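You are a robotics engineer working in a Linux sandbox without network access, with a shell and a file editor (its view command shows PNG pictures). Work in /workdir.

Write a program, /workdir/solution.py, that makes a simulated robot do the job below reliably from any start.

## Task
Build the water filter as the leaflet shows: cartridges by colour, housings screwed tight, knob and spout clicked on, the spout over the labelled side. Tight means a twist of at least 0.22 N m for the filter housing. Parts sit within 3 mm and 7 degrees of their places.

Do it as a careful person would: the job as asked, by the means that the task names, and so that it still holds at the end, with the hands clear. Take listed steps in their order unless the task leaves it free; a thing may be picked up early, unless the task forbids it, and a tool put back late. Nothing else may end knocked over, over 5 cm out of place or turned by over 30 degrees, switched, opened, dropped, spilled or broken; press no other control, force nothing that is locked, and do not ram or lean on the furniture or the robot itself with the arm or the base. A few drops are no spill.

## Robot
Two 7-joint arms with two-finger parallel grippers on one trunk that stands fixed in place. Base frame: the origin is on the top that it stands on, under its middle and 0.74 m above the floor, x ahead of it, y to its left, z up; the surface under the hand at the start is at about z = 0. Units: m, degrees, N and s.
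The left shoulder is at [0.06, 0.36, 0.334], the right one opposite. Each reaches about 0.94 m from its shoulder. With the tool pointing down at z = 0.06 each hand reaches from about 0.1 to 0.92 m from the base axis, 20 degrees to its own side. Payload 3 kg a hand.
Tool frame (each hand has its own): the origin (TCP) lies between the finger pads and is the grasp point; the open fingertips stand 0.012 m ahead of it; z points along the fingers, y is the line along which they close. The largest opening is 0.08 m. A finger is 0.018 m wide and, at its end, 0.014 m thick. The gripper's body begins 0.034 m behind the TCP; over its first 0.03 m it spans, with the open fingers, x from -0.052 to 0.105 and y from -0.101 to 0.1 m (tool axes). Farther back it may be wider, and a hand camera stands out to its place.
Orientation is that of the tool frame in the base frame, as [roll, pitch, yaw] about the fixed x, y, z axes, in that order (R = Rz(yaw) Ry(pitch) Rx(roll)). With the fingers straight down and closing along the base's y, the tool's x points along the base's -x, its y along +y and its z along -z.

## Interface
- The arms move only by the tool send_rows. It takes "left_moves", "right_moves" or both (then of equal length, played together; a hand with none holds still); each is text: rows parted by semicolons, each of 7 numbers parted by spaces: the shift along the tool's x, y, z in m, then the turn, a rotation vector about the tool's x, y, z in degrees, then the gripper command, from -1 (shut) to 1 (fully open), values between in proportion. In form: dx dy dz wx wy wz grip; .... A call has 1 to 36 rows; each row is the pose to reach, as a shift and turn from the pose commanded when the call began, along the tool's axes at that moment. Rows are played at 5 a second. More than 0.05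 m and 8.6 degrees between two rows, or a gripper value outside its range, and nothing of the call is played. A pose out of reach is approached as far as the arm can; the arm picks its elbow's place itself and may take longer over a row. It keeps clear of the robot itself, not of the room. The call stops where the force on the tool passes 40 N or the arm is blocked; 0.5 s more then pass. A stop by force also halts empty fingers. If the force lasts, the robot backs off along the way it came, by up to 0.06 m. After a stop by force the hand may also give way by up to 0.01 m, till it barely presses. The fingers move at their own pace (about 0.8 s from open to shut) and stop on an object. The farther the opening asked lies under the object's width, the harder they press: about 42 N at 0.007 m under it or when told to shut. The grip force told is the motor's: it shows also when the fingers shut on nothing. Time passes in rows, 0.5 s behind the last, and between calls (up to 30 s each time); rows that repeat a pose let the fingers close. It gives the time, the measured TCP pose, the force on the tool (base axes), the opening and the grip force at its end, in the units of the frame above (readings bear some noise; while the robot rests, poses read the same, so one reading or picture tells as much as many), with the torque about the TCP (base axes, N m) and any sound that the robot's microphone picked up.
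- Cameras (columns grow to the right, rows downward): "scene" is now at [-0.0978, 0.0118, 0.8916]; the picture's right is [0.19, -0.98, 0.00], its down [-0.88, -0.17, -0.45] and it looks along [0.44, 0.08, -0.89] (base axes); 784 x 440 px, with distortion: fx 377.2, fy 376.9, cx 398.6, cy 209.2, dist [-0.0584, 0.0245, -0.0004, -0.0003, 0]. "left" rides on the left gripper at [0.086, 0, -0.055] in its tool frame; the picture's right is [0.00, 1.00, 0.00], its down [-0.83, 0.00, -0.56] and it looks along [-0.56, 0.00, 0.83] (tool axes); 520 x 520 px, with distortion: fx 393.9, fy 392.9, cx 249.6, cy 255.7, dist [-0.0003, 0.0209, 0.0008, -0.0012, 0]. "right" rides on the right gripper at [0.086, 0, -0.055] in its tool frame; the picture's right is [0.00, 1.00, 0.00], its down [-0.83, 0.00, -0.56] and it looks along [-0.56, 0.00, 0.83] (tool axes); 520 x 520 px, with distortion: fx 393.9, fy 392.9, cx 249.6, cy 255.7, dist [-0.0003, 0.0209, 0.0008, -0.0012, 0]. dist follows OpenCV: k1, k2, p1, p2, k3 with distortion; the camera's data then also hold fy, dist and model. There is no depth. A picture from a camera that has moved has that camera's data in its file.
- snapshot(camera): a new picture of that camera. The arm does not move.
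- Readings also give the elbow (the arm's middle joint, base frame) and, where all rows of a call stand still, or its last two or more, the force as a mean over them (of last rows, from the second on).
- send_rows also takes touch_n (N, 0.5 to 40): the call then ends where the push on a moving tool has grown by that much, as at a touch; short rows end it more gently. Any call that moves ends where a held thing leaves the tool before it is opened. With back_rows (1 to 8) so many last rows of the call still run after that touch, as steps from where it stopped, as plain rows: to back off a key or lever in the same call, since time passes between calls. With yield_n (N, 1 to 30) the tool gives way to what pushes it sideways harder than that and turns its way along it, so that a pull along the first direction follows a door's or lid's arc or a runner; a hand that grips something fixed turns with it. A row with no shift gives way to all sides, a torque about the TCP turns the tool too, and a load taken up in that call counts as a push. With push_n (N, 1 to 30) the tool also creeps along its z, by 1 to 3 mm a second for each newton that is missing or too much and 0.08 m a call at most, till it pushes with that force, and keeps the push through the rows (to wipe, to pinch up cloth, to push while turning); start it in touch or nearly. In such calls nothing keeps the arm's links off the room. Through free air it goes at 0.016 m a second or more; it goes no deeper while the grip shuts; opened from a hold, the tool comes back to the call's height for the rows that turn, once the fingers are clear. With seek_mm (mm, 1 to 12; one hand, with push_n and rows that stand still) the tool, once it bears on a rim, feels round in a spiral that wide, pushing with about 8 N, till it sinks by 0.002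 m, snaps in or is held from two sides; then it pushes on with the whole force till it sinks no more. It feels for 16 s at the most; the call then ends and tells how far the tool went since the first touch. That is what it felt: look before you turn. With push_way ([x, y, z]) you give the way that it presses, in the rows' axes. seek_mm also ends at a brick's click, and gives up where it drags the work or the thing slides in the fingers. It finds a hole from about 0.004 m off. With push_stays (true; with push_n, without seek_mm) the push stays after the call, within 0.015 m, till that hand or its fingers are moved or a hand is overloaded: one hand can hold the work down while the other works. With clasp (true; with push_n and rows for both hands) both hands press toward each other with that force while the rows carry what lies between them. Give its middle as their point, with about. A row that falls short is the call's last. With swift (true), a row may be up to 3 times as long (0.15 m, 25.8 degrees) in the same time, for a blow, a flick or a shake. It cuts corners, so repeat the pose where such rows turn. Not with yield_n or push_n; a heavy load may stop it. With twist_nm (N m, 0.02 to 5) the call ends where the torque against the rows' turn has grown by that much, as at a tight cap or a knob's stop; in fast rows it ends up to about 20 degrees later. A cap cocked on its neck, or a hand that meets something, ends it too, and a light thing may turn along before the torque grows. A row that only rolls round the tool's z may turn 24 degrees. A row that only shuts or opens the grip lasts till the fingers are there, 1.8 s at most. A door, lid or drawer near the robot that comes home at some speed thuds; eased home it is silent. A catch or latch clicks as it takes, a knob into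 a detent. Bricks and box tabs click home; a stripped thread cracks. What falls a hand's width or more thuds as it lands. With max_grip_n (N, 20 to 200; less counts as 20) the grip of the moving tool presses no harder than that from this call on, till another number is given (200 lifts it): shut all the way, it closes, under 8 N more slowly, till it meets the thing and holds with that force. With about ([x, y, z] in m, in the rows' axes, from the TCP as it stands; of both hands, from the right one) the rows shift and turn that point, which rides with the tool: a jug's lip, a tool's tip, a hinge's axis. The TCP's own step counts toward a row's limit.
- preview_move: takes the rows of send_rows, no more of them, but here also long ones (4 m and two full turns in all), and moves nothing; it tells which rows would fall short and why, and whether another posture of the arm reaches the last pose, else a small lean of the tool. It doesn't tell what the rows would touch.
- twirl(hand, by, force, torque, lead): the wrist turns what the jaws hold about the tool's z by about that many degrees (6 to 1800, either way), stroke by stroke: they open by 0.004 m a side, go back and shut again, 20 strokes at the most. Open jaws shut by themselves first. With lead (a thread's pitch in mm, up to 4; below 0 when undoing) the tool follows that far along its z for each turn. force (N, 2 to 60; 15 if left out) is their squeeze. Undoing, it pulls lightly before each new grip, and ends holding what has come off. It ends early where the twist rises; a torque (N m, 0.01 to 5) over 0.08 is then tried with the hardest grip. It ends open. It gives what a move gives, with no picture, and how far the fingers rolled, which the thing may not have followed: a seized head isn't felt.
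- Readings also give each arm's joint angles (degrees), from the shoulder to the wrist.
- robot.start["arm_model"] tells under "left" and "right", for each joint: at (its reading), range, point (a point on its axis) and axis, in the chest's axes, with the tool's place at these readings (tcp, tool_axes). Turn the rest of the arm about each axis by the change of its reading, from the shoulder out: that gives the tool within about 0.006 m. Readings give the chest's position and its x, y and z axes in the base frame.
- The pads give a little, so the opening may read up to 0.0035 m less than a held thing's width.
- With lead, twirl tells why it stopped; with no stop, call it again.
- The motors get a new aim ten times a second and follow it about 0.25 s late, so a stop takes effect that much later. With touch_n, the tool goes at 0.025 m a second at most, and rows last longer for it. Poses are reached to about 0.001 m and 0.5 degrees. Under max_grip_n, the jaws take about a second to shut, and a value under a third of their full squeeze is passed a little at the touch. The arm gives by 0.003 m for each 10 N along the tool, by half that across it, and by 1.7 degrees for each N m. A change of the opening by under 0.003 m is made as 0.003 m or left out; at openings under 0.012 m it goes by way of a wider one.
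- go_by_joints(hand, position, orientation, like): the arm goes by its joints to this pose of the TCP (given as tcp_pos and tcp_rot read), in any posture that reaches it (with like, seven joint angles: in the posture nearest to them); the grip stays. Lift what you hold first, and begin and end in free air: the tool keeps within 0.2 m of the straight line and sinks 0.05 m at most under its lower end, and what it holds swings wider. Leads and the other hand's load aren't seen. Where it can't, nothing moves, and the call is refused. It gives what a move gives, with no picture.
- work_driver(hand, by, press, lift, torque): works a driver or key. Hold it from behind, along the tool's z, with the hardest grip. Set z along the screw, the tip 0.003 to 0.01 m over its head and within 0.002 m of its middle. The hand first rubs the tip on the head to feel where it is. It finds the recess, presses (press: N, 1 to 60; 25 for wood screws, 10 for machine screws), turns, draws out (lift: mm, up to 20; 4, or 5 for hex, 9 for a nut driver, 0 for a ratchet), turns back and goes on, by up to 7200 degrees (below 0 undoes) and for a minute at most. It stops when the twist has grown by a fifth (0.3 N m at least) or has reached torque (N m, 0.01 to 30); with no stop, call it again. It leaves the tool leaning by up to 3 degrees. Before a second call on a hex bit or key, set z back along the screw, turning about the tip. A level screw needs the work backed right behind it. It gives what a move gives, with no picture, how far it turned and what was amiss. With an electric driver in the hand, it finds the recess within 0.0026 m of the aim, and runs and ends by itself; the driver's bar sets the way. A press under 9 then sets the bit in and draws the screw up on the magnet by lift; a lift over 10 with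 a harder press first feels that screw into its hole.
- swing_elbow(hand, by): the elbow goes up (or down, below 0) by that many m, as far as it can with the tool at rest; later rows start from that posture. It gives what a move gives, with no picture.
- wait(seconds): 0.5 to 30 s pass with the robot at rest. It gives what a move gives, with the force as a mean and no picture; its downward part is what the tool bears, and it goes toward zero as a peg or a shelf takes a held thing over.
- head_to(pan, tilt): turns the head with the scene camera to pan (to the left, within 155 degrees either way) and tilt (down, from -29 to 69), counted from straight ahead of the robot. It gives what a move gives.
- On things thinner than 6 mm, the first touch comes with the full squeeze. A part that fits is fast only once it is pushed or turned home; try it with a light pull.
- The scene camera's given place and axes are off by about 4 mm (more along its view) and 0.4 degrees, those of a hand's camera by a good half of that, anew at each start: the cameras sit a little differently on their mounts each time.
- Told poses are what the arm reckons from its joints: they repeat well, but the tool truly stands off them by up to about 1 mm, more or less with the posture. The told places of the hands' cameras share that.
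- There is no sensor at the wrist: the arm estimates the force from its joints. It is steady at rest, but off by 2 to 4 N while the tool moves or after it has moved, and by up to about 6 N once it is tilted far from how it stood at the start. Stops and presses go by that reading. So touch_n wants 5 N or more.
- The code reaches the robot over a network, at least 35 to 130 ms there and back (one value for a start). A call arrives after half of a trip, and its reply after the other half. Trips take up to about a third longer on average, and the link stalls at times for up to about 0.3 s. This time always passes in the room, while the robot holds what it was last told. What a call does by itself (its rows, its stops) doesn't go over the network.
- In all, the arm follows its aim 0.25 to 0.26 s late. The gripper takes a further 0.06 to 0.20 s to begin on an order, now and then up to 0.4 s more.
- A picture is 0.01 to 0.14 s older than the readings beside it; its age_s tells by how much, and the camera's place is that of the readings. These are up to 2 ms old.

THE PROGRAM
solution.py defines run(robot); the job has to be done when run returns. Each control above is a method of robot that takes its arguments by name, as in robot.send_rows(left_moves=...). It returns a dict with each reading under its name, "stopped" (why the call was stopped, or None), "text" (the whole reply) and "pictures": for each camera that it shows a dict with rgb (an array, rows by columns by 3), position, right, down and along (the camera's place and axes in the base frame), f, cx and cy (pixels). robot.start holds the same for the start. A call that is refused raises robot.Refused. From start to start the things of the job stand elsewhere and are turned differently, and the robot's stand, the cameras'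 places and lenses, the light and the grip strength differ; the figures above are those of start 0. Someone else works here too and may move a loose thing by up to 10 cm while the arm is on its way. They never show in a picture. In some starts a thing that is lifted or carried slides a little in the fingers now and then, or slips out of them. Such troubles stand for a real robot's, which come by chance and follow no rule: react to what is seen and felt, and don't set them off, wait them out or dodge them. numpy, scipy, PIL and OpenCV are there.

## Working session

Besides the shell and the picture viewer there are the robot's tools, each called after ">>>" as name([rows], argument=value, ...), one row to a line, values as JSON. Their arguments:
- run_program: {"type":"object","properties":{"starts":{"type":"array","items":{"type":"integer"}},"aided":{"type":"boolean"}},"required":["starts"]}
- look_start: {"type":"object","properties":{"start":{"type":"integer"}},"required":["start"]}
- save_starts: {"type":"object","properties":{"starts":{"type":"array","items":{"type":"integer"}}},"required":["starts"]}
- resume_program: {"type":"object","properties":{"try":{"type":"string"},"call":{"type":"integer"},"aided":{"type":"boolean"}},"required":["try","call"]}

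Start 0 reads:
time: 0.0
left_tcp_pos: [0.5401, 0.3797, 0.2849]
left_tcp_rot: [180.0, 0.0, 180.0]
left_ft_force: [0.0, 0.0, 0.0]
left_moment: [0.0, 0.0, 0.0]
left_finger_gap: 0.08
left_grip_force: 0.1
left_joint angles: [-2.4, -8.2, 0.1, 135.4, 0.0, 52.8, -2.4]
left_elbow: [0.0971, 0.3609, 0.6591]
right_tcp_pos: [0.5999, -0.1351, 0.2644]
right_tcp_rot: [180.0, 0.0, 180.0]
right_ft_force: [0.0, 0.0, 0.0]
right_moment: [0.0, 0.0, 0.0]
right_finger_gap: 0.08
right_grip_force: 0.1
right_joint angles: [17.8, 10.3, 5.0, 115.7, -1.1, 54.0, 23.4]
right_elbow: [0.1891, -0.3109, 0.63]
chest position: [0.0, 0.0001, 0.3342]
chest axes: [[1.0, 0.0, 0.0], [0.0, 1.0, 0.0], [0.0, 0.0, 1.0]]
head pan, tilt: [10.7, 63.3]
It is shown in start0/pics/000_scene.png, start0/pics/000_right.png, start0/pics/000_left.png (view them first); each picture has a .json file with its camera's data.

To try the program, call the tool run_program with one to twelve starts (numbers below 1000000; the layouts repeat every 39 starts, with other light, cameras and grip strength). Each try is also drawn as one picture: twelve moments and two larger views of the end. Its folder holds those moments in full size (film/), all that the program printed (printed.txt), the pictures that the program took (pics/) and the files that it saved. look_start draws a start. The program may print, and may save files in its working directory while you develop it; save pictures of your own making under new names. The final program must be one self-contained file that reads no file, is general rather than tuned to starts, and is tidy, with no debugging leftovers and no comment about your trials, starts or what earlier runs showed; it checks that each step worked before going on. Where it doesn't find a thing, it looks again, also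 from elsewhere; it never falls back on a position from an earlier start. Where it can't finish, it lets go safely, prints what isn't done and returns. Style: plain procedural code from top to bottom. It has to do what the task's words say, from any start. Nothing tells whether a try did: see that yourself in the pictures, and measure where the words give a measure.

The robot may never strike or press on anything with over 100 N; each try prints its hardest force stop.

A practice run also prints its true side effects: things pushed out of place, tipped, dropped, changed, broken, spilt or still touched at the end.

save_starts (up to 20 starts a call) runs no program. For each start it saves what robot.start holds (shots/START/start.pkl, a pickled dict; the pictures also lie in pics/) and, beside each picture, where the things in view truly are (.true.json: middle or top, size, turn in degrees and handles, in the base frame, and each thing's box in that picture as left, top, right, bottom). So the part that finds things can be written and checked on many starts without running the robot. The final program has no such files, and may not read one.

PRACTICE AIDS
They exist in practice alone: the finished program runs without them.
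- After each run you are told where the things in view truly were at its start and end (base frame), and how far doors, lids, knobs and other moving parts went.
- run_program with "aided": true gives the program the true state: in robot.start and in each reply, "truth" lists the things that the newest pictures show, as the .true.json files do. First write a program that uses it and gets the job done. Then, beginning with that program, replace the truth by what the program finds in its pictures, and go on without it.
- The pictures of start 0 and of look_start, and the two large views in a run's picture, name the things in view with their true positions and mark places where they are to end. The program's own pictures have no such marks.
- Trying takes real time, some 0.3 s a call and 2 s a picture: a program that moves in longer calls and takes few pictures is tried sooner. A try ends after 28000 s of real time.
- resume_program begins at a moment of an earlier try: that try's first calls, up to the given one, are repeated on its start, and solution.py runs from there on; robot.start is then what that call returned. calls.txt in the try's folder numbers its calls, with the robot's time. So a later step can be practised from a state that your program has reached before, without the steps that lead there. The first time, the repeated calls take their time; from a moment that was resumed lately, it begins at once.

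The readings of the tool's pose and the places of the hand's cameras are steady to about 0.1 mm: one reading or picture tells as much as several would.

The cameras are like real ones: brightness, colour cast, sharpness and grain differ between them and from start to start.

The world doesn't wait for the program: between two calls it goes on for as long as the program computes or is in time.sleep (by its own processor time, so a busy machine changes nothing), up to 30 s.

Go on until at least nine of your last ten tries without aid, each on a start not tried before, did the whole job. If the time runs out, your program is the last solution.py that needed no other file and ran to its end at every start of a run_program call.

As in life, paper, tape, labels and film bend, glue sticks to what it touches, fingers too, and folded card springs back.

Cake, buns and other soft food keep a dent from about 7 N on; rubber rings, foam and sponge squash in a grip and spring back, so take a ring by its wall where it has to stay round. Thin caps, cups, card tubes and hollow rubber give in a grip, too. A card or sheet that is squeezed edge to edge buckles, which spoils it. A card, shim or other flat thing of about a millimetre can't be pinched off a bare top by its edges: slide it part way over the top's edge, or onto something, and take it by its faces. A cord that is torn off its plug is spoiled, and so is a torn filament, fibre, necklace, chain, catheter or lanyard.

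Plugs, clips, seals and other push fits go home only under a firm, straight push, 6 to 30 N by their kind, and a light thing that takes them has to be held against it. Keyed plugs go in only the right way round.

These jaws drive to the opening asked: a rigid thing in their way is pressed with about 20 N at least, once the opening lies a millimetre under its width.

```bash
cd /workdir; ls -laR . | head -50; cat start0/pics/*.json; nproc; free -g; python3 -c "import cv2, scipy, numpy; print(cv2.__version__, scipy.__version__, numpy.__version__)"; pip list 2>/dev/null
```

```text
.:
total 16
drwxr-xr-x  4 agent agent 4096 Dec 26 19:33 .
drwxr-xr-x 22 root  root  4096 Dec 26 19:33 ..
drwxr-xr-x  2 agent agent 4096 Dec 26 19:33 pics
drwxr-xr-x  3 agent agent 4096 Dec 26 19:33 start0

./pics:
total 8
drwxr-xr-x 2 agent agent 4096 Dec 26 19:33 .
drwxr-xr-x 4 agent agent 4096 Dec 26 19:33 ..

./start0:
total 12
drwxr-xr-x 3 agent agent 4096 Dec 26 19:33 .
drwxr-xr-x 4 agent agent 4096 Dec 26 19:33 ..
drwxr-xr-x 2 agent agent 4096 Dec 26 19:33 pics

./start0/pics:
total 1168
drwxr-xr-x 2 agent agent   4096 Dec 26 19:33 .
drwxr-xr-x 3 agent agent   4096 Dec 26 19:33 ..
-rw-r--r-- 1 agent agent    274 Jan  1  1970 000_left.json
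-rw-r--r-- 1 agent agent 334318 Jan  1  1970 000_left.png
-rw-r--r-- 1 agent agent    276 Jan  1  1970 000_right.json
-rw-r--r-- 1 agent agent 296289 Jan  1  1970 000_right.png
-rw-r--r-- 1 agent agent    278 Jan  1  1970 000_scene.json
-rw-r--r-- 1 agent agent 540603 Jan  1  1970 000_scene.png
{"position": [0.4544, 0.3807, 0.339], "right": [0.0013, 1.0, 0.0003], "down": [0.8266, -0.0013, 0.5628], "along": [0.5628, -0.0004, -0.8266], "f": 393.9, "cx": 249.6, "cy": 255.7, "fy": 392.9, "dist": [-0.0003, 0.0209, 0.0008, -0.0012, 0], "model": "radial", "age_s": 0.061}{"position": [0.5144, -0.1348, 0.3189], "right": [0.0016, 1.0, 0.0001], "down": [0.8261, -0.0014, 0.5635], "along": [0.5635, -0.0008, -0.8261], "f": 393.9, "cx": 249.6, "cy": 255.7, "fy": 392.9, "dist": [-0.0003, 0.0209, 0.0008, -0.0012, 0], "model": "radial", "age_s": 0.093}{"position": [-0.0978, 0.0118, 0.8916], "right": [0.1865, -0.9825, 0.0], "down": [-0.8779, -0.1666, -0.4489], "along": [0.441, 0.0837, -0.8936], "f": 377.2, "cx": 398.6, "cy": 209.2, "fy": 376.9, "dist": [-0.0584, 0.0245, -0.0004, -0.0003, 0], "model": "radial", "age_s": 0.087}2
               total        used        free      shared  buff/cache   available
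Mem:               3           0           3           0           0           3
Swap:              0           0           0
4.12.0 1.16.1 2.3.5
```

View /workdir/start0/pics/000_scene.png

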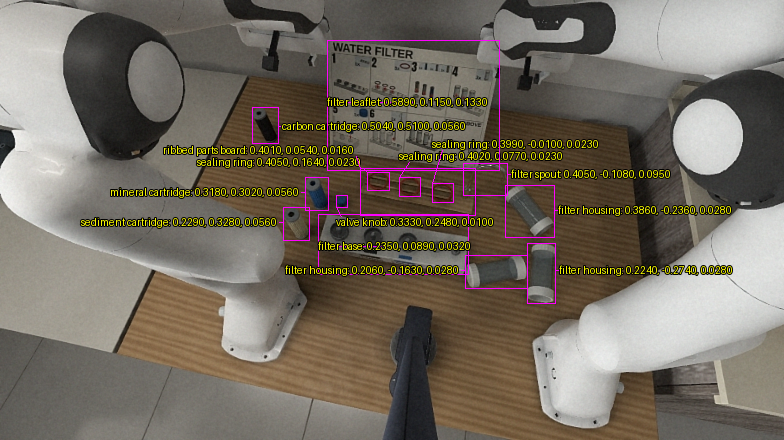

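View /workdir/start0/pics/000_right.png

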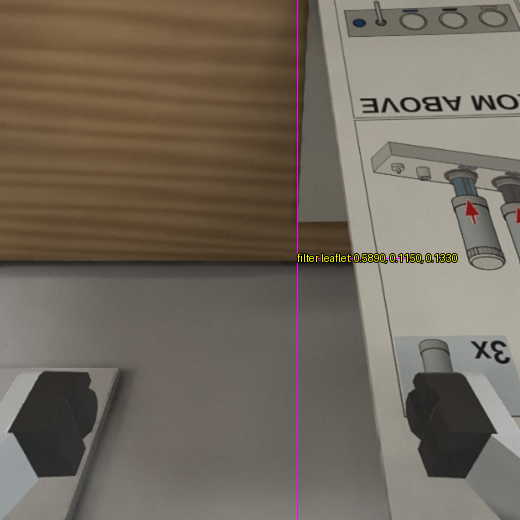

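View /workdir/start0/pics/000_left.png

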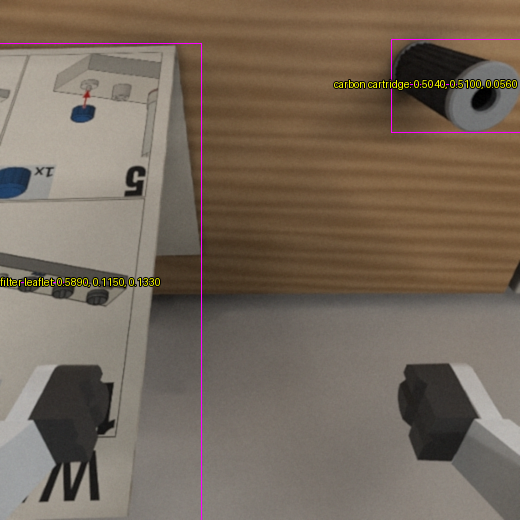

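>>> save_starts(starts=[0,1,2,3,4,5,6,7,8,9,10,11,12,13,14,15,16,17,18,19])

```text
shots/0: start.pkl, pics/000_scene.true.json, pics/000_right.true.json, pics/000_left.true.json
shots/1: start.pkl, pics/000_scene.true.json, pics/000_right.true.json, pics/000_left.true.json
shots/2: start.pkl, pics/000_scene.true.json, pics/000_right.true.json, pics/000_left.true.json
shots/3: start.pkl, pics/000_scene.true.json, pics/000_right.true.json, pics/000_left.true.json
shots/4: start.pkl, pics/000_scene.true.json, pics/000_right.true.json, pics/000_left.true.json
shots/5: start.pkl, pics/000_scene.true.json, pics/000_right.true.json, pics/000_left.true.json
shots/6: start.pkl, pics/000_scene.true.json, pics/000_right.true.json, pics/000_left.true.json
shots/7: start.pkl, pics/000_scene.true.json, pics/000_right.true.json, pics/000_left.true.json
shots/8: start.pkl, pics/000_scene.true.json, pics/000_right.true.json, pics/000_left.true.json
shots/9: start.pkl, pics/000_scene.true.json, pics/000_right.true.json, pics/000_left.true.json
shots/10: start.pkl, pics/000_scene.true.json, pics/000_right.true.json, pics/000_left.true.json
shots/11: start.pkl, pics/000_scene.true.json, pics/000_right.true.json, pics/000_left.true.json
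shots/12: start.pkl, pics/000_scene.true.json, pics/000_right.true.json, pics/000_left.true.json
shots/13: start.pkl, pics/000_scene.true.json, pics/000_right.true.json, pics/000_left.true.json
shots/14: start.pkl, pics/000_scene.true.json, pics/000_right.true.json, pics/000_left.true.json
shots/15: start.pkl, pics/000_scene.true.json, pics/000_right.true.json, pics/000_left.true.json
shots/16: start.pkl, pics/000_scene.true.json, pics/000_right.true.json, pics/000_left.true.json
shots/17: start.pkl, pics/000_scene.true.json, pics/000_right.true.json, pics/000_left.true.json
shots/18: start.pkl, pics/000_scene.true.json, pics/000_right.true.json, pics/000_left.true.json
shots/19: start.pkl, pics/000_scene.true.json, pics/000_right.true.json, pics/000_left.true.json
```

>>> look_start(start=1)

```text
time: 0.0
left_tcp_pos: [0.439, 0.4496, 0.2574]
left_tcp_rot: [-180.0, -0.1, 180.0]
left_ft_force: [0.0, 0.0, 0.0]
left_moment: [0.0, 0.0, 0.0]
left_finger_gap: 0.08
left_grip_force: 0.0
left_joint angles: [-15.2, -21.7, 1.9, 153.4, 0.9, 48.4, -14.0]
left_elbow: [0.022, 0.3469, 0.6581]
right_tcp_pos: [0.5621, -0.0036, 0.3186]
right_tcp_rot: [-180.0, 0.0, 180.0]
right_ft_force: [0.0, 0.0, 0.0]
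right_moment: [0.0, 0.0, 0.0]
right_finger_gap: 0.08
right_grip_force: 0.0
right_joint angles: [30.9, 12.3, 4.9, 104.5, -1.2, 63.2, 36.2]
right_elbow: [0.1828, -0.2779, 0.625]
chest position: [0.0, 0.0, 0.3341]
chest axes: [[1.0, -0.0002, 0.0], [0.0002, 1.0, 0.0], [0.0, 0.0, 1.0]]
head pan, tilt: [13.9, 65.7]
pictures: runs/002_start1/pics/000_scene.png, runs/002_start1/pics/000_right.png, runs/002_start1/pics/000_left.png
```

>>> save_starts(starts=[20,21,22,23,24,25,26,27,28,29,30,31,32,33,34,35,36,37,38])

```text
shots/20: start.pkl, pics/000_scene.true.json, pics/000_right.true.json, pics/000_left.true.json
shots/21: start.pkl, pics/000_scene.true.json, pics/000_right.true.json, pics/000_left.true.json
shots/22: start.pkl, pics/000_scene.true.json, pics/000_right.true.json, pics/000_left.true.json
shots/23: start.pkl, pics/000_scene.true.json, pics/000_right.true.json, pics/000_left.true.json
shots/24: start.pkl, pics/000_scene.true.json, pics/000_right.true.json, pics/000_left.true.json
shots/25: start.pkl, pics/000_scene.true.json, pics/000_right.true.json, pics/000_left.true.json
shots/26: start.pkl, pics/000_scene.true.json, pics/000_right.true.json, pics/000_left.true.json
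shots/27: start.pkl, pics/000_scene.true.json, pics/000_right.true.json, pics/000_left.true.json
shots/28: start.pkl, pics/000_scene.true.json, pics/000_right.true.json, pics/000_left.true.json
shots/29: start.pkl, pics/000_scene.true.json, pics/000_right.true.json, pics/000_left.true.json
shots/30: start.pkl, pics/000_scene.true.json, pics/000_right.true.json, pics/000_left.true.json
shots/31: start.pkl, pics/000_scene.true.json, pics/000_right.true.json, pics/000_left.true.json
shots/32: start.pkl, pics/000_scene.true.json, pics/000_right.true.json, pics/000_left.true.json
shots/33: start.pkl, pics/000_scene.true.json, pics/000_right.true.json, pics/000_left.true.json
shots/34: start.pkl, pics/000_scene.true.json, pics/000_right.true.json, pics/000_left.true.json
shots/35: start.pkl, pics/000_scene.true.json, pics/000_right.true.json, pics/000_left.true.json
shots/36: start.pkl, pics/000_scene.true.json, pics/000_right.true.json, pics/000_left.true.json
shots/37: start.pkl, pics/000_scene.true.json, pics/000_right.true.json, pics/000_left.true.json
shots/38: start.pkl, pics/000_scene.true.json, pics/000_right.true.json, pics/000_left.true.json
```

```bash
cd /workdir; ls shots/0 shots/0/pics; cat shots/0/pics/000_scene.true.json; echo; python3 -c "
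import pickle
d=pickle.load(open('shots/0/start.pkl','rb'))
for k,v in d.items():
    if k=='pictures':
        for c,p in v.items(): print(c,{a:(b.shape if a=='rgb' else b) for a,b in p.items()})
    else: print(k,':',v)
"
```

```text
shots/0:
pics
start.pkl

shots/0/pics:
000_left.json
000_left.png
000_left.true.json
000_right.json
000_right.png
000_right.true.json
000_scene.json
000_scene.png
000_scene.true.json
{"time_s": 0.0, "things": [{"name": "filter base", "centre": [0.235, 0.089, 0.032], "size": [0.36, 0.09, 0.064], "yaw": -90.0, "tilt": 0, "foot_top_z": [0.0, 0.064], "box": [318, 214, 468, 274]}, {"name": "sealing ring", "centre": [0.405, 0.164, 0.023], "size": [0.057, 0.057, 0.005], "yaw": -92.0, "tilt": 0, "foot_top_z": [0.02, 0.025], "box": [367, 172, 389, 190]}, {"name": "sediment cartridge", "centre": [0.229, 0.328, 0.056], "size": [0.037, 0.037, 0.112], "yaw": 25.0, "tilt": 0, "foot_top_z": [0.0, 0.112], "box": [283, 207, 309, 240]}, {"name": "sealing ring", "centre": [0.402, 0.077, 0.023], "size": [0.057, 0.057, 0.005], "yaw": -92.0, "tilt": 0, "foot_top_z": [0.02, 0.025], "box": [399, 177, 420, 196]}, {"name": "carbon cartridge", "centre": [0.504, 0.51, 0.056], "size": [0.037, 0.037, 0.112], "yaw": -62.0, "tilt": 0, "foot_top_z": [0.0, 0.112], "box": [252, 107, 278, 143]}, {"name": "sealing ring", "centre": [0.399, -0.01, 0.023], "size": [0.057, 0.057, 0.005], "yaw": -92.0, "tilt": 0, "foot_top_z": [0.02, 0.025], "box": [432, 183, 453, 202]}, {"name": "mineral cartridge", "centre": [0.318, 0.302, 0.056], "size": [0.037, 0.037, 0.112], "yaw": -173.0, "tilt": 0, "foot_top_z": [0.0, 0.112], "box": [305, 177, 328, 210]}, {"name": "filter housing", "centre": [0.206, -0.163, 0.028], "size": [0.057, 0.057, 0.13], "yaw": -161.0, "tilt": 90, "foot_top_z": [-0.005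, 0.062], "box": [465, 255, 527, 288]}, {"name": "filter housing", "centre": [0.224, -0.274, 0.028], "size": [0.057, 0.057, 0.13], "yaw": -3.0, "tilt": 90, "foot_top_z": [0.0, 0.057], "box": [527, 243, 555, 303]}, {"name": "filter housing", "centre": [0.386, -0.236, 0.028], "size": [0.057, 0.057, 0.13], "yaw": 41.0, "tilt": 90, "foot_top_z": [0.0, 0.057], "box": [505, 185, 554, 237]}, {"name": "valve knob", "centre": [0.333, 0.248, 0.01], "size": [0.028, 0.028, 0.02], "yaw": 173.0, "tilt": 0, "foot_top_z": [0.0, 0.02], "box": [336, 195, 347, 207]}, {"name": "filter spout", "centre": [0.405, -0.108, 0.095], "size": [0.018, 0.085, 0.163], "yaw": -2.0, "tilt": 3, "foot_top_z": [0.012, 0.178], "box": [463, 163, 507, 195]}, {"name": "filter leaflet", "centre": [0.589, 0.115, 0.133], "size": [0.42, 0.193, 0.265], "yaw": -89.0, "tilt": 0, "foot_top_z": [0.0, 0.265], "box": [327, 40, 499, 170]}, {"name": "ribbed parts board", "centre": [0.401, 0.054, 0.016], "size": [0.3, 0.08, 0.032], "yaw": -92.0, "tilt": 0, "foot_top_z": [0.0, 0.032], "box": [360, 168, 475, 215]}]}
stopped : None
text : time: 0.0
left_tcp_pos: [0.5401, 0.3797, 0.2849]
left_tcp_rot: [180.0, 0.0, 180.0]
left_ft_force: [0.0, 0.0, 0.0]
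left_moment: [0.0, 0.0, 0.0]
left_finger_gap: 0.08
left_grip_force: 0.1
left_joint angles: [-2.4, -8.2, 0.1, 135.4, 0.0, 52.8, -2.4]
left_elbow: [0.0971, 0.3609, 0.6591]
right_tcp_pos: [0.5999, -0.1351, 0.2644]
right_tcp_rot: [180.0, 0.0, 180.0]
right_ft_force: [0.0, 0.0, 0.0]
right_moment: [0.0, 0.0, 0.0]
right_finger_gap: 0.08
right_grip_force: 0.1
right_joint angles: [17.8, 10.3, 5.0, 115.7, -1.1, 54.0, 23.4]
right_elbow: [0.1891, -0.3109, 0.63]
chest position: [0.0, 0.0001, 0.3342]
chest axes: [[1.0, 0.0, 0.0], [0.0, 1.0, 0.0], [0.0, 0.0, 1.0]]
head pan, tilt: [10.7, 63.3]
time : 0.0
left_tcp_pos : [0.5401, 0.3797, 0.2849]
left_tcp_rot : [180.0, 0.0, 180.0]
left_ft_force : [0.0, 0.0, 0.0]
left_moment : [0.0, 0.0, 0.0]
left_finger_gap : 0.08
left_grip_force : 0.1
left_joint angles : [-2.4, -8.2, 0.1, 135.4, 0.0, 52.8, -2.4]
left_elbow : [0.0971, 0.3609, 0.6591]
right_tcp_pos : [0.5999, -0.1351, 0.2644]
right_tcp_rot : [180.0, 0.0, 180.0]
right_ft_force : [0.0, 0.0, 0.0]
right_moment : [0.0, 0.0, 0.0]
right_finger_gap : 0.08
right_grip_force : 0.1
right_joint angles : [17.8, 10.3, 5.0, 115.7, -1.1, 54.0, 23.4]
right_elbow : [0.1891, -0.3109, 0.63]
chest position : [0.0, 0.0001, 0.3342]
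chest axes : [[1.0, 0.0, 0.0], [0.0, 1.0, 0.0], [0.0, 0.0, 1.0]]
head pan, tilt : [10.7, 63.3]
scene {'position': array([-0.0978,  0.0118,  0.8916]), 'right': array([ 0.1865, -0.9825,  0.    ]), 'down': array([-0.8779, -0.1666, -0.4489]), 'along': array([ 0.441 ,  0.0837, -0.8936]), 'f': 377.2, 'cx': 398.6, 'cy': 209.2, 'fy': 376.9, 'dist': array([-0.0584,  0.0245, -0.0004, -0.0003,  0.    ]), 'model': 'radial', 'age_s': 0.087, 'rgb': (440, 784, 3)}
right {'position': array([ 0.5144, -0.1348,  0.3189]), 'right': array([1.6e-03, 1.0e+00, 1.0e-04]), 'down': array([ 0.8261, -0.0014,  0.5635]), 'along': array([ 5.635e-01, -8.000e-04, -8.261e-01]), 'f': 393.9, 'cx': 249.6, 'cy': 255.7, 'fy': 392.9, 'dist': array([-0.0003,  0.0209,  0.0008, -0.0012,  0.    ]), 'model': 'radial', 'age_s': 0.093, 'rgb': (520, 520, 3)}
left {'position': array([0.4544, 0.3807, 0.339 ]), 'right': array([1.3e-03, 1.0e+00, 3.0e-04]), 'down': array([ 0.8266, -0.0013,  0.5628]), 'along': array([ 5.628e-01, -4.000e-04, -8.266e-01]), 'f': 393.9, 'cx': 249.6, 'cy': 255.7, 'fy': 392.9, 'dist': array([-0.0003,  0.0209,  0.0008, -0.0012,  0.    ]), 'model': 'radial', 'age_s': 0.061, 'rgb': (520, 520, 3)}
arm_model : {'left': {'at': [-2.45, -8.15, 0.1, 135.39, -0.01, 52.78, -2.35], 'range': [[-164.0, 164.0], [-99.0, 99.0], [-164.0, 164.0], [6.0, 174.0], [-164.0, 164.0], [-33.0, 179.0], [-209.0, 119.0]], 'point': [[0.06, 0.36, 0.0], [0.06, 0.36, 0.0], [0.0152, 0.3581, 0.3128], [0.0968, 0.3614, 0.3245], [0.4522, 0.376, 0.1578], [0.4522, 0.376, 0.1578], [0.54, 0.3796, 0.0508]], 'axis': [[0.0, 0.0, -1.0], [-0.0427, 0.9991, 0.0], [0.1416, 0.0061, -0.9899], [-0.0409, 0.9992, 0.0003], [-0.7954, -0.0327, 0.6052], [-0.0408, 0.9992, 0.0004], [0.0004, -0.0003, 1.0]], 'slides': [False, False, False, False, False, False,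 False], 'tcp': [0.54, 0.3797, -0.0492], 'tool_axes': [[-1.0, 0.0002, 0.0004], [0.0002, 1.0, 0.0003], [-0.0004, 0.0003, -1.0]]}, 'right': {'at': [17.8, 10.33, 5.02, 115.66, -1.12, 54.05, 23.41], 'range': [[-164.0, 164.0], [-99.0, 99.0], [-164.0, 164.0], [6.0, 174.0], [-164.0, 164.0], [-33.0, 179.0], [-209.0, 119.0]], 'point': [[0.06, -0.36, 0.0], [0.06, -0.36, 0.0], [0.1139, -0.3427, 0.3109], [0.1887, -0.3111, 0.2962], [0.5191, -0.1699, 0.1376], [0.5191, -0.1699, 0.1376], [0.5999, -0.135, 0.0306]], 'axis': [[0.0, 0.0, 1.0], [-0.3057, 0.9521, 0.0], [0.1707, 0.0548, 0.9838], [-0.3865, 0.9221, 0.0157], [0.7431, 0.3215, -0.587], [-0.3971, 0.9178, -0.0001], [0.0002, 0.0, -1.0]], 'slides': [False, False, False, False, False, False, False], 'tcp': [0.5999, -0.135, -0.0694], 'tool_axes': [[-1.0, 0.0002, -0.0002], [0.0002, 1.0, 0.0], [0.0002, 0.0, -1.0]]}}
```

View /workdir/runs/002_start1/pics/000_scene.png

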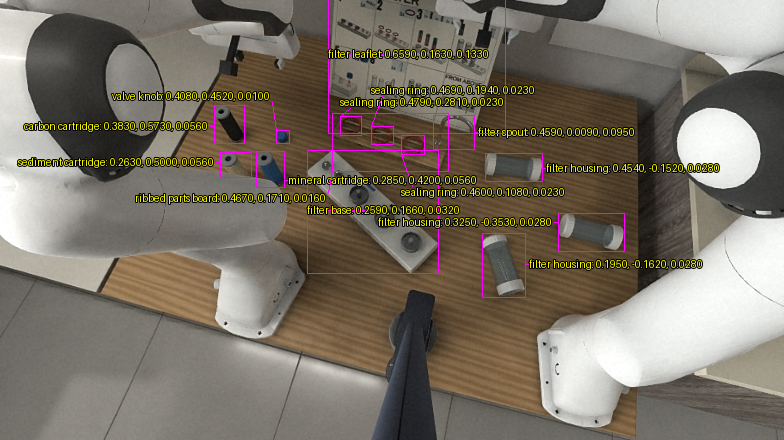

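```bash
cd /workdir; mkdir -p dev view; python3 -c "
import json,glob
for s in range(39):
    th={}
    L=[]
    for c in ['scene','left','right']:
        for t in json.load(open(f'shots/{s}/pics/000_{c}.true.json'))['things']:
            k=(t['name'],tuple(t['centre']))
            if k not in th: th[k]=t
    out=f'{s:2d} '
    for t in sorted(th.values(),key=lambda t:t['name']):
        n=t['name'].replace('filter ','').split()[0][:4]
        if n=='seal': continue
        out+=f\"{n}({t['centre'][0]:.2f},{t['centre'][1]:.2f},{t['centre'][2]:.3f} y{t['yaw']:.0f} t{t['tilt']}) \"
    print(out.replace('0.','.'))
"
python3 -c "
import cv2,numpy as np
ims=[cv2.imread(f'/workdir/shots/{s}/pics/000_scene.png') for s in range(6)]
cv2.imwrite('/workdir/view/a.png',np.vstack([np.hstack(ims[i:i+2]) for i in (0,2,4)]))
"
```

```text
 0 carb(.50,.51,.056 y-62 t0) base(.23,.09,.032 y-90 t0) hous(.21,-.16,.028 y-161 t90) hous(.22,-.27,.028 y-3 t90) hous(.39,-.24,.028 y41 t90) leaf(.59,.12,.133 y-89 t0) spou(.41,-.11,.095 y-2 t3) mine(.32,.30,.056 y-173 t0) ribb(.40,.05,.016 y-92 t0) sedi(.23,.33,.056 y25 t0) valv(.33,.25,.010 y173 t0) 
 1 carb(.38,.57,.056 y-84 t0) base(.26,.17,.032 y60 t0) hous(.20,-.16,.028 y27 t90) hous(.33,-.35,.028 y88 t90) hous(.45,-.15,.028 y96 t90) leaf(.66,.16,.133 y-94 t0) spou(.46,.01,.095 y-6 t3) mine(.28,.42,.056 y175 t0) ribb(.47,.17,.016 y-96 t0) sedi(.26,.50,.056 y-56 t0) valv(.41,.45,.010 y0 t0) 
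 2 carb(.28,.48,.056 y22 t0) base(.28,-.28,.032 y88 t0) hous(.41,-.21,.065 y-23 t0) hous(.41,-.37,.028 y-83 t90) hous(.56,-.27,.028 y-139 t90) leaf(.66,.09,.133 y-87 t0) spou(.41,-.06,.095 y4 t3) milk(.44,-.76,.189 y-170 t0) mine(.43,.33,.056 y-6 t0) ribb(.39,.10,.016 y-86 t0) rice(.69,-.74,.208 y-90 t0) sedi(.26,.28,.056 y2 t0) valv(.49,.26,.010 y-127 t0) 
 3 carb(.34,.44,.056 y-149 t0) base(.24,.05,.032 y-68 t0) hous(.24,-.29,.028 y99 t90) hous(.42,-.36,.028 y-123 t90) hous(.51,-.22,.028 y-23 t90) leaf(.66,.08,.133 y-90 t0) spou(.49,-.07,.095 y2 t3) mine(.40,.33,.056 y-157 t0) ribb(.47,.09,.016 y-88 t0) sedi(.21,.29,.056 y176 t0) valv(.44,.39,.010 y73 t0) 
 4 carb(.24,.37,.056 y96 t0) base(.30,-.10,.032 y95 t0) hous(.27,-.32,.028 y106 t90) hous(.41,-.47,.028 y150 t90) hous(.52,-.30,.028 y103 t90) leaf(.65,.01,.133 y-88 t0) spou(.44,-.19,.095 y-9 t3) mine(.26,.19,.056 y-87 t0) ribb(.46,-.03,.016 y-99 t0) sedi(.20,.23,.056 y-81 t0) valv(.51,.16,.010 y-27 t0) 
 5 carb(.40,.33,.056 y-77 t0) base(.17,-.05,.032 y-83 t0) hous(.28,-.27,.028 y59 t90) hous(.21,-.42,.028 y-158 t90) hous(.38,-.35,.028 y-105 t90) leaf(.57,-.05,.133 y-90 t0) spou(.37,-.18,.095 y0 t3) mine(.33,.20,.056 y-37 t0) ribb(.36,-.01,.016 y-90 t0) sedi(.17,.27,.056 y-122 t0) valv(.42,.17,.010 y136 t0) 
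 6 carb(.30,.39,.056 y161 t0) base(.23,-.01,.032 y-124 t0) hous(.29,-.26,.028 y41 t90) hous(.25,-.43,.028 y-9 t90) hous(.43,-.25,.028 y-180 t90) leaf(.67,-.15,.133 y-90 t0) spou(.47,-.14,.095 y-10 t3) mine(.22,.25,.056 y-34 t0) ribb(.48,.02,.016 y-100 t0) sedi(.35,.24,.056 y-30 t0) valv(.30,.31,.010 y104 t0) 
 7 carb(.34,.32,.056 y-98 t0) base(.21,.05,.032 y-102 t0) hous(.20,-.27,.028 y-107 t90) hous(.31,-.31,.028 y90 t90) hous(.55,-.24,.028 y-53 t90) leaf(.57,.15,.133 y-77 t0) spou(.36,-.09,.095 y-4 t3) mine(.23,.29,.056 y-83 t0) ribb(.36,.07,.016 y-94 t0) sedi(.25,.38,.056 y-48 t0) valv(.40,.30,.010 y-176 t0) 
 8 carb(.47,.51,.056 y154 t0) base(.25,.09,.032 y49 t0) hous(.36,-.21,.028 y-106 t90) hous(.12,-.18,.028 y-29 t90) hous(.49,-.19,.028 y-172 t90) leaf(.66,.08,.133 y-89 t0) spou(.48,-.07,.095 y-2 t3) mine(.26,.35,.056 y-122 t0) ribb(.48,.10,.016 y-92 t0) sedi(.36,.31,.056 y48 t0) valv(.43,.33,.010 y-6 t0) 
 9 carb(.40,.52,.056 y6 t0) base(.23,.07,.032 y119 t0) hous(.27,-.18,.028 y38 t90) hous(.27,-.30,.028 y77 t90) hous(.47,-.27,.028 y67 t90) leaf(.65,.07,.133 y-86 t0) spou(.46,-.06,.095 y0 t3) mine(.30,.34,.056 y158 t0) ribb(.45,.10,.016 y-90 t0) sedi(.37,.34,.056 y-161 t0) valv(.47,.29,.010 y148 t0) 
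10 carb(.51,.23,.056 y102 t0) base(.32,-.08,.032 y-91 t0) hous(.36,-.33,.028 y134 t90) hous(.42,-.47,.028 y39 t90) hous(.49,-.33,.028 y148 t90) leaf(.66,-.09,.133 y-90 t0) spou(.47,-.23,.095 y0 t3) mine(.31,.16,.056 y-161 t0) ribb(.46,-.07,.016 y-90 t0) sedi(.47,.16,.056 y162 t0) valv(.37,.13,.010 y-81 t0) 
11 carb(.42,.42,.056 y111 t0) base(.23,-.03,.032 y91 t0) hous(.26,-.25,.028 y-97 t90) hous(.36,-.41,.028 y-119 t90) hous(.40,-.27,.028 y83 t90) leaf(.61,-.00,.133 y-92 t0) spou(.35,-.17,.095 y-15 t3) mine(.26,.23,.056 y143 t0) ribb(.38,-.01,.016 y-105 t0) sedi(.21,.34,.056 y-166 t0) valv(.37,.21,.010 y-48 t0) 
12 carb(.38,.30,.056 y134 t0) base(.28,-.04,.032 y-90 t0) hous(.35,-.34,.028 y177 t90) hous(.29,-.49,.028 y154 t90) hous(.57,-.34,.028 y60 t90) leaf(.62,.08,.133 y-81 t0) spou(.43,-.20,.095 y2 t3) mine(.17,.18,.056 y100 t0) ribb(.41,-.04,.016 y-88 t0) sedi(.22,.26,.056 y-175 t0) valv(.33,.21,.010 y-84 t0) 
13 carb(.27,.46,.056 y1 t0) base(.19,.05,.032 y-106 t0) hous(.18,-.23,.028 y140 t90) hous(.29,-.26,.028 y80 t90) hous(.42,-.24,.028 y-41 t90) leaf(.61,-.05,.133 y-90 t0) spou(.45,-.08,.095 y3 t3) mine(.34,.20,.056 y-32 t0) ribb(.43,.08,.016 y-87 t0) sedi(.30,.31,.056 y86 t0) valv(.54,.23,.010 y76 t0) 
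14 carb(.47,.44,.056 y-135 t0) base(.25,.11,.032 y-46 t0) hous(.38,-.18,.028 y-119 t90) hous(.28,-.35,.028 y14 t90) hous(.52,-.26,.028 y70 t90) leaf(.66,.08,.133 y-93 t0) spou(.50,-.07,.095 y-1 t3) mine(.23,.34,.056 y-47 t0) ribb(.49,.09,.016 y-91 t0) sedi(.30,.40,.056 y152 t0) valv(.38,.31,.010 y159 t0) 
15 carb(.25,.53,.056 y-105 t0) base(.30,.14,.032 y-104 t0) hous(.29,-.11,.028 y-29 t90) hous(.20,-.23,.028 y34 t90) hous(.41,-.24,.028 y30 t90) leaf(.65,.19,.133 y-91 t0) spou(.49,-.01,.095 y3 t3) mine(.40,.43,.056 y-87 t0) ribb(.47,.15,.016 y-87 t0) sedi(.27,.42,.056 y-42 t0) valv(.48,.44,.010 y33 t0) 
16 carb(.27,.44,.056 y-62 t0) base(.26,.02,.032 y-84 t0) hous(.36,-.25,.028 y-93 t90) hous(.26,-.28,.028 y-36 t90) hous(.47,-.31,.028 y45 t90) leaf(.66,-.06,.133 y-88 t0) spou(.47,-.15,.095 y0 t3) mine(.29,.25,.056 y-77 t0) ribb(.46,.01,.016 y-90 t0) sedi(.42,.23,.056 y-115 t0) valv(.58,.27,.010 y45 t0) 
17 carb(.30,.29,.056 y23 t0) base(.17,.04,.032 y106 t0) hous(.33,-.20,.028 y-172 t90) hous(.32,-.34,.028 y-39 t90) hous(.55,-.22,.028 y-36 t90) leaf(.66,.11,.133 y-86 t0) spou(.43,-.11,.095 y11 t3) mine(.42,.25,.056 y-21 t0) ribb(.39,.05,.016 y-79 t0) sedi(.35,.38,.056 y99 t0) valv(.51,.14,.010 y114 t0) 
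18 carb(.34,.38,.056 y179 t0) base(.30,.05,.032 y90 t0) hous(.21,-.30,.028 y-101 t90) hous(.31,-.48,.028 y16 t90) hous(.41,-.31,.028 y-179 t90) leaf(.67,-.06,.133 y-91 t0) spou(.41,-.17,.095 y-11 t3) mine(.34,.29,.056 y159 t0) ribb(.43,-.01,.016 y-101 t0) sedi(.48,.30,.056 y15 t0) valv(.48,.23,.010 y52 t0) 
19 carb(.45,.55,.056 y87 t0) base(.26,.10,.032 y-77 t0) hous(.18,-.24,.028 y-91 t90) hous(.32,-.34,.028 y-177 t90) hous(.32,-.21,.028 y13 t90) leaf(.65,-.02,.133 y-86 t0) spou(.48,-.07,.095 y0 t3) mine(.39,.33,.056 y-175 t0) ribb(.47,.09,.016 y-90 t0) sedi(.30,.43,.056 y-78 t0) valv(.38,.20,.010 y-96 t0) 
20 carb(.39,.42,.056 y165 t0) base(.26,.06,.032 y-104 t0) hous(.35,-.20,.028 y32 t90) hous(.30,-.35,.028 y-41 t90) hous(.51,-.23,.028 y-90 t90) leaf(.65,-.04,.133 y-90 t0) spou(.50,-.14,.095 y11 t3) mine(.39,.27,.056 y177 t0) ribb(.46,.02,.016 y-79 t0) sedi(.37,.34,.056 y65 t0) valv(.44,.37,.010 y-178 t0) 
21 carb(.30,.35,.056 y4 t0) base(.29,.03,.032 y-77 t0) hous(.25,-.24,.028 y143 t90) hous(.31,-.41,.028 y72 t90) hous(.45,-.28,.028 y25 t90) leaf(.64,.04,.133 y-96 t0) spou(.47,-.13,.095 y0 t3) mine(.36,.28,.056 y156 t0) ribb(.46,.04,.016 y-90 t0) sedi(.46,.40,.056 y22 t0) valv(.43,.26,.010 y-152 t0) 
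22 carb(.39,.47,.056 y-80 t0) base(.24,.07,.032 y85 t0) hous(.24,-.24,.028 y-85 t90) hous(.35,-.37,.028 y-70 t90) hous(.50,-.28,.028 y126 t90) leaf(.60,.04,.133 y-90 t0) spou(.43,-.14,.095 y-5 t3) mine(.38,.27,.056 y-175 t0) ribb(.43,.03,.016 y-95 t0) sedi(.31,.38,.056 y-146 t0) valv(.38,.36,.010 y5 t0) 
23 carb(.44,.43,.056 y59 t0) base(.30,.04,.032 y104 t0) hous(.15,-.17,.028 y-93 t90) hous(.35,-.33,.028 y57 t90) hous(.35,-.20,.065 y-111 t0) leaf(.67,.04,.133 y-92 t0) spou(.45,-.02,.095 y-9 t3) mine(.28,.31,.056 y-177 t0) ribb(.47,.14,.016 y-99 t0) sedi(.35,.35,.056 y-134 t0) valv(.62,.30,.010 y115 t0) 
24 carb(.50,.52,.056 y23 t0) base(.28,.08,.032 y-101 t0) hous(.26,-.22,.065 y-74 t0) hous(.33,-.37,.028 y111 t90) hous(.49,-.27,.028 y-55 t90) leaf(.65,.12,.133 y-95 t0) spou(.48,-.10,.095 y4 t3) mine(.23,.30,.056 y71 t0) ribb(.46,.06,.016 y-86 t0) sedi(.39,.40,.056 y174 t0) valv(.46,.26,.010 y-107 t0) 
25 carb(.27,.39,.056 y136 t0) base(.31,-.02,.032 y-88 t0) hous(.28,-.30,.028 y-33 t90) hous(.27,-.44,.028 y-145 t90) hous(.43,-.32,.028 y110 t90) leaf(.68,-.03,.133 y-90 t0) spou(.51,-.18,.095 y11 t3) mine(.17,.10,.056 y79 t0) ribb(.47,-.02,.016 y-79 t0) sedi(.35,.26,.056 y-64 t0) valv(.47,.20,.010 y60 t0) 
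26 carb(.26,.54,.056 y152 t0) base(.24,.12,.032 y-106 t0) hous(.09,-.14,.028 y-175 t90) hous(.27,-.35,.028 y169 t90) hous(.42,-.18,.028 y0 t90) leaf(.61,.10,.133 y-92 t0) spou(.45,.01,.095 y3 t3) mine(.23,.35,.056 y-171 t0) ribb(.44,.18,.016 y-87 t0) sedi(.32,.46,.056 y91 t0) valv(.40,.41,.010 y44 t0) 
27 carb(.47,.38,.056 y27 t0) base(.34,.07,.032 y-92 t0) hous(.21,-.12,.028 y113 t90) hous(.22,-.30,.028 y-65 t90) hous(.42,-.21,.028 y-117 t90) leaf(.64,.07,.133 y-87 t0) spou(.49,-.07,.095 y2 t3) mine(.23,.26,.056 y-89 t0) ribb(.47,.09,.016 y-88 t0) sedi(.26,.39,.056 y-22 t0) valv(.39,.36,.010 y31 t0) 
28 carb(.44,.40,.056 y-155 t0) base(.23,.09,.032 y51 t0) hous(.28,-.22,.065 y141 t0) hous(.41,-.31,.028 y92 t90) hous(.54,-.20,.028 y139 t90) leaf(.66,.12,.133 y-88 t0) spou(.47,-.06,.095 y-5 t3) mine(.35,.29,.056 y-69 t0) ribb(.47,.10,.016 y-95 t0) sedi(.30,.37,.056 y-27 t0) valv(.45,.33,.010 y146 t0) 
29 carb(.25,.50,.056 y-66 t0) base(.15,.03,.032 y-78 t0) hous(.32,-.20,.028 y-131 t90) hous(.43,-.39,.028 y104 t90) hous(.51,-.23,.028 y-125 t90) leaf(.60,.09,.133 y-87 t0) spou(.42,-.03,.095 y1 t3) mine(.31,.27,.056 y24 t0) ribb(.41,.14,.016 y-89 t0) sedi(.23,.32,.056 y-81 t0) valv(.36,.41,.010 y-157 t0) 
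30 carb(.42,.49,.056 y12 t0) base(.33,.07,.032 y-91 t0) hous(.40,-.20,.028 y-119 t90) hous(.33,-.34,.028 y167 t90) hous(.54,-.21,.028 y-132 t90) leaf(.66,.08,.133 y-87 t0) spou(.48,-.05,.095 y-4 t3) mine(.18,.23,.056 y-109 t0) ribb(.48,.11,.016 y-94 t0) sedi(.29,.41,.056 y96 t0) valv(.43,.33,.010 y-124 t0) 
31 carb(.28,.44,.056 y-122 t0) base(.23,.02,.032 y105 t0) hous(.18,-.24,.028 y-21 t90) hous(.34,-.39,.028 y81 t90) hous(.58,-.29,.028 y-139 t90) leaf(.67,.12,.133 y-89 t0) spou(.42,-.06,.095 y-7 t3) mine(.29,.26,.056 y171 t0) ribb(.43,.10,.016 y-97 t0) sedi(.31,.34,.056 y-51 t0) valv(.41,.33,.010 y150 t0) 
32 carb(.52,.37,.056 y-77 t0) base(.30,-.01,.032 y-89 t0) hous(.20,-.31,.028 y-100 t90) hous(.37,-.36,.028 y71 t90) hous(.54,-.35,.028 y32 t90) leaf(.66,-.00,.133 y-92 t0) spou(.43,-.10,.095 y-13 t3) mine(.31,.25,.056 y-150 t0) ribb(.45,.06,.016 y-103 t0) sedi(.43,.26,.056 y-66 t0) valv(.40,.35,.010 y-167 t0) 
33 carb(.41,.38,.056 y-121 t0) base(.24,.08,.032 y44 t0) hous(.27,-.17,.028 y-178 t90) hous(.34,-.25,.028 y-10 t90) hous(.50,-.23,.028 y-170 t90) leaf(.67,.04,.133 y-90 t0) spou(.52,-.03,.095 y0 t3) mine(.30,.30,.056 y-49 t0) ribb(.51,.13,.016 y-90 t0) sedi(.29,.40,.056 y-141 t0) valv(.47,.32,.010 y-124 t0) 
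34 carb(.48,.30,.056 y-45 t0) base(.26,-.03,.032 y-69 t0) hous(.31,-.29,.028 y10 t90) hous(.31,-.43,.028 y49 t90) hous(.52,-.34,.028 y-75 t90) leaf(.67,-.04,.133 y-92 t0) spou(.51,-.13,.095 y4 t3) mine(.20,.20,.056 y158 t0) ribb(.49,.03,.016 y-86 t0) sedi(.40,.23,.056 y146 t0) valv(.47,.21,.010 y161 t0) 
35 carb(.24,.30,.056 y46 t0) base(.33,-.05,.032 y-86 t0) hous(.35,-.28,.028 y97 t90) hous(.34,-.46,.028 y-77 t90) hous(.46,-.29,.028 y-9 t90) leaf(.67,.06,.133 y-92 t0) spou(.51,-.20,.095 y1 t3) mine(.34,.24,.056 y-115 t0) ribb(.50,-.04,.016 y-89 t0) sedi(.24,.21,.056 y150 t0) valv(.34,.31,.010 y-13 t0) 
36 carb(.31,.57,.056 y44 t0) base(.14,.01,.032 y79 t0) hous(.29,-.20,.065 y-107 t0) hous(.30,-.38,.028 y27 t90) hous(.49,-.23,.028 y31 t90) leaf(.61,.19,.133 y-93 t0) spou(.39,-.11,.095 y-4 t3) mine(.28,.18,.056 y30 t0) ribb(.39,.05,.016 y-94 t0) sedi(.25,.35,.056 y67 t0) valv(.32,.28,.010 y-55 t0) 
37 carb(.39,.36,.056 y168 t0) base(.23,-.01,.032 y-81 t0) hous(.23,-.28,.065 y-117 t0) hous(.32,-.43,.028 y105 t90) hous(.49,-.25,.028 y28 t90) leaf(.59,.04,.133 y-85 t0) spou(.38,-.16,.095 y-4 t3) mine(.25,.22,.056 y-84 t0) ribb(.38,.01,.016 y-94 t0) sedi(.38,.30,.056 y-179 t0) valv(.43,.23,.010 y-80 t0) 
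38 carb(.27,.29,.056 y177 t0) base(.23,-.07,.032 y-87 t0) hous(.38,-.38,.065 y-99 t0) hous(.28,-.38,.028 y-75 t90) hous(.46,-.27,.028 y-174 t90) leaf(.67,-.12,.133 y-89 t0) spou(.52,-.21,.095 y3 t3) mine(.34,.11,.056 y149 t0) ribb(.50,-.05,.016 y-87 t0) sedi(.46,.20,.056 y0 t0) valv(.56,.17,.010 y78 t0) 
```

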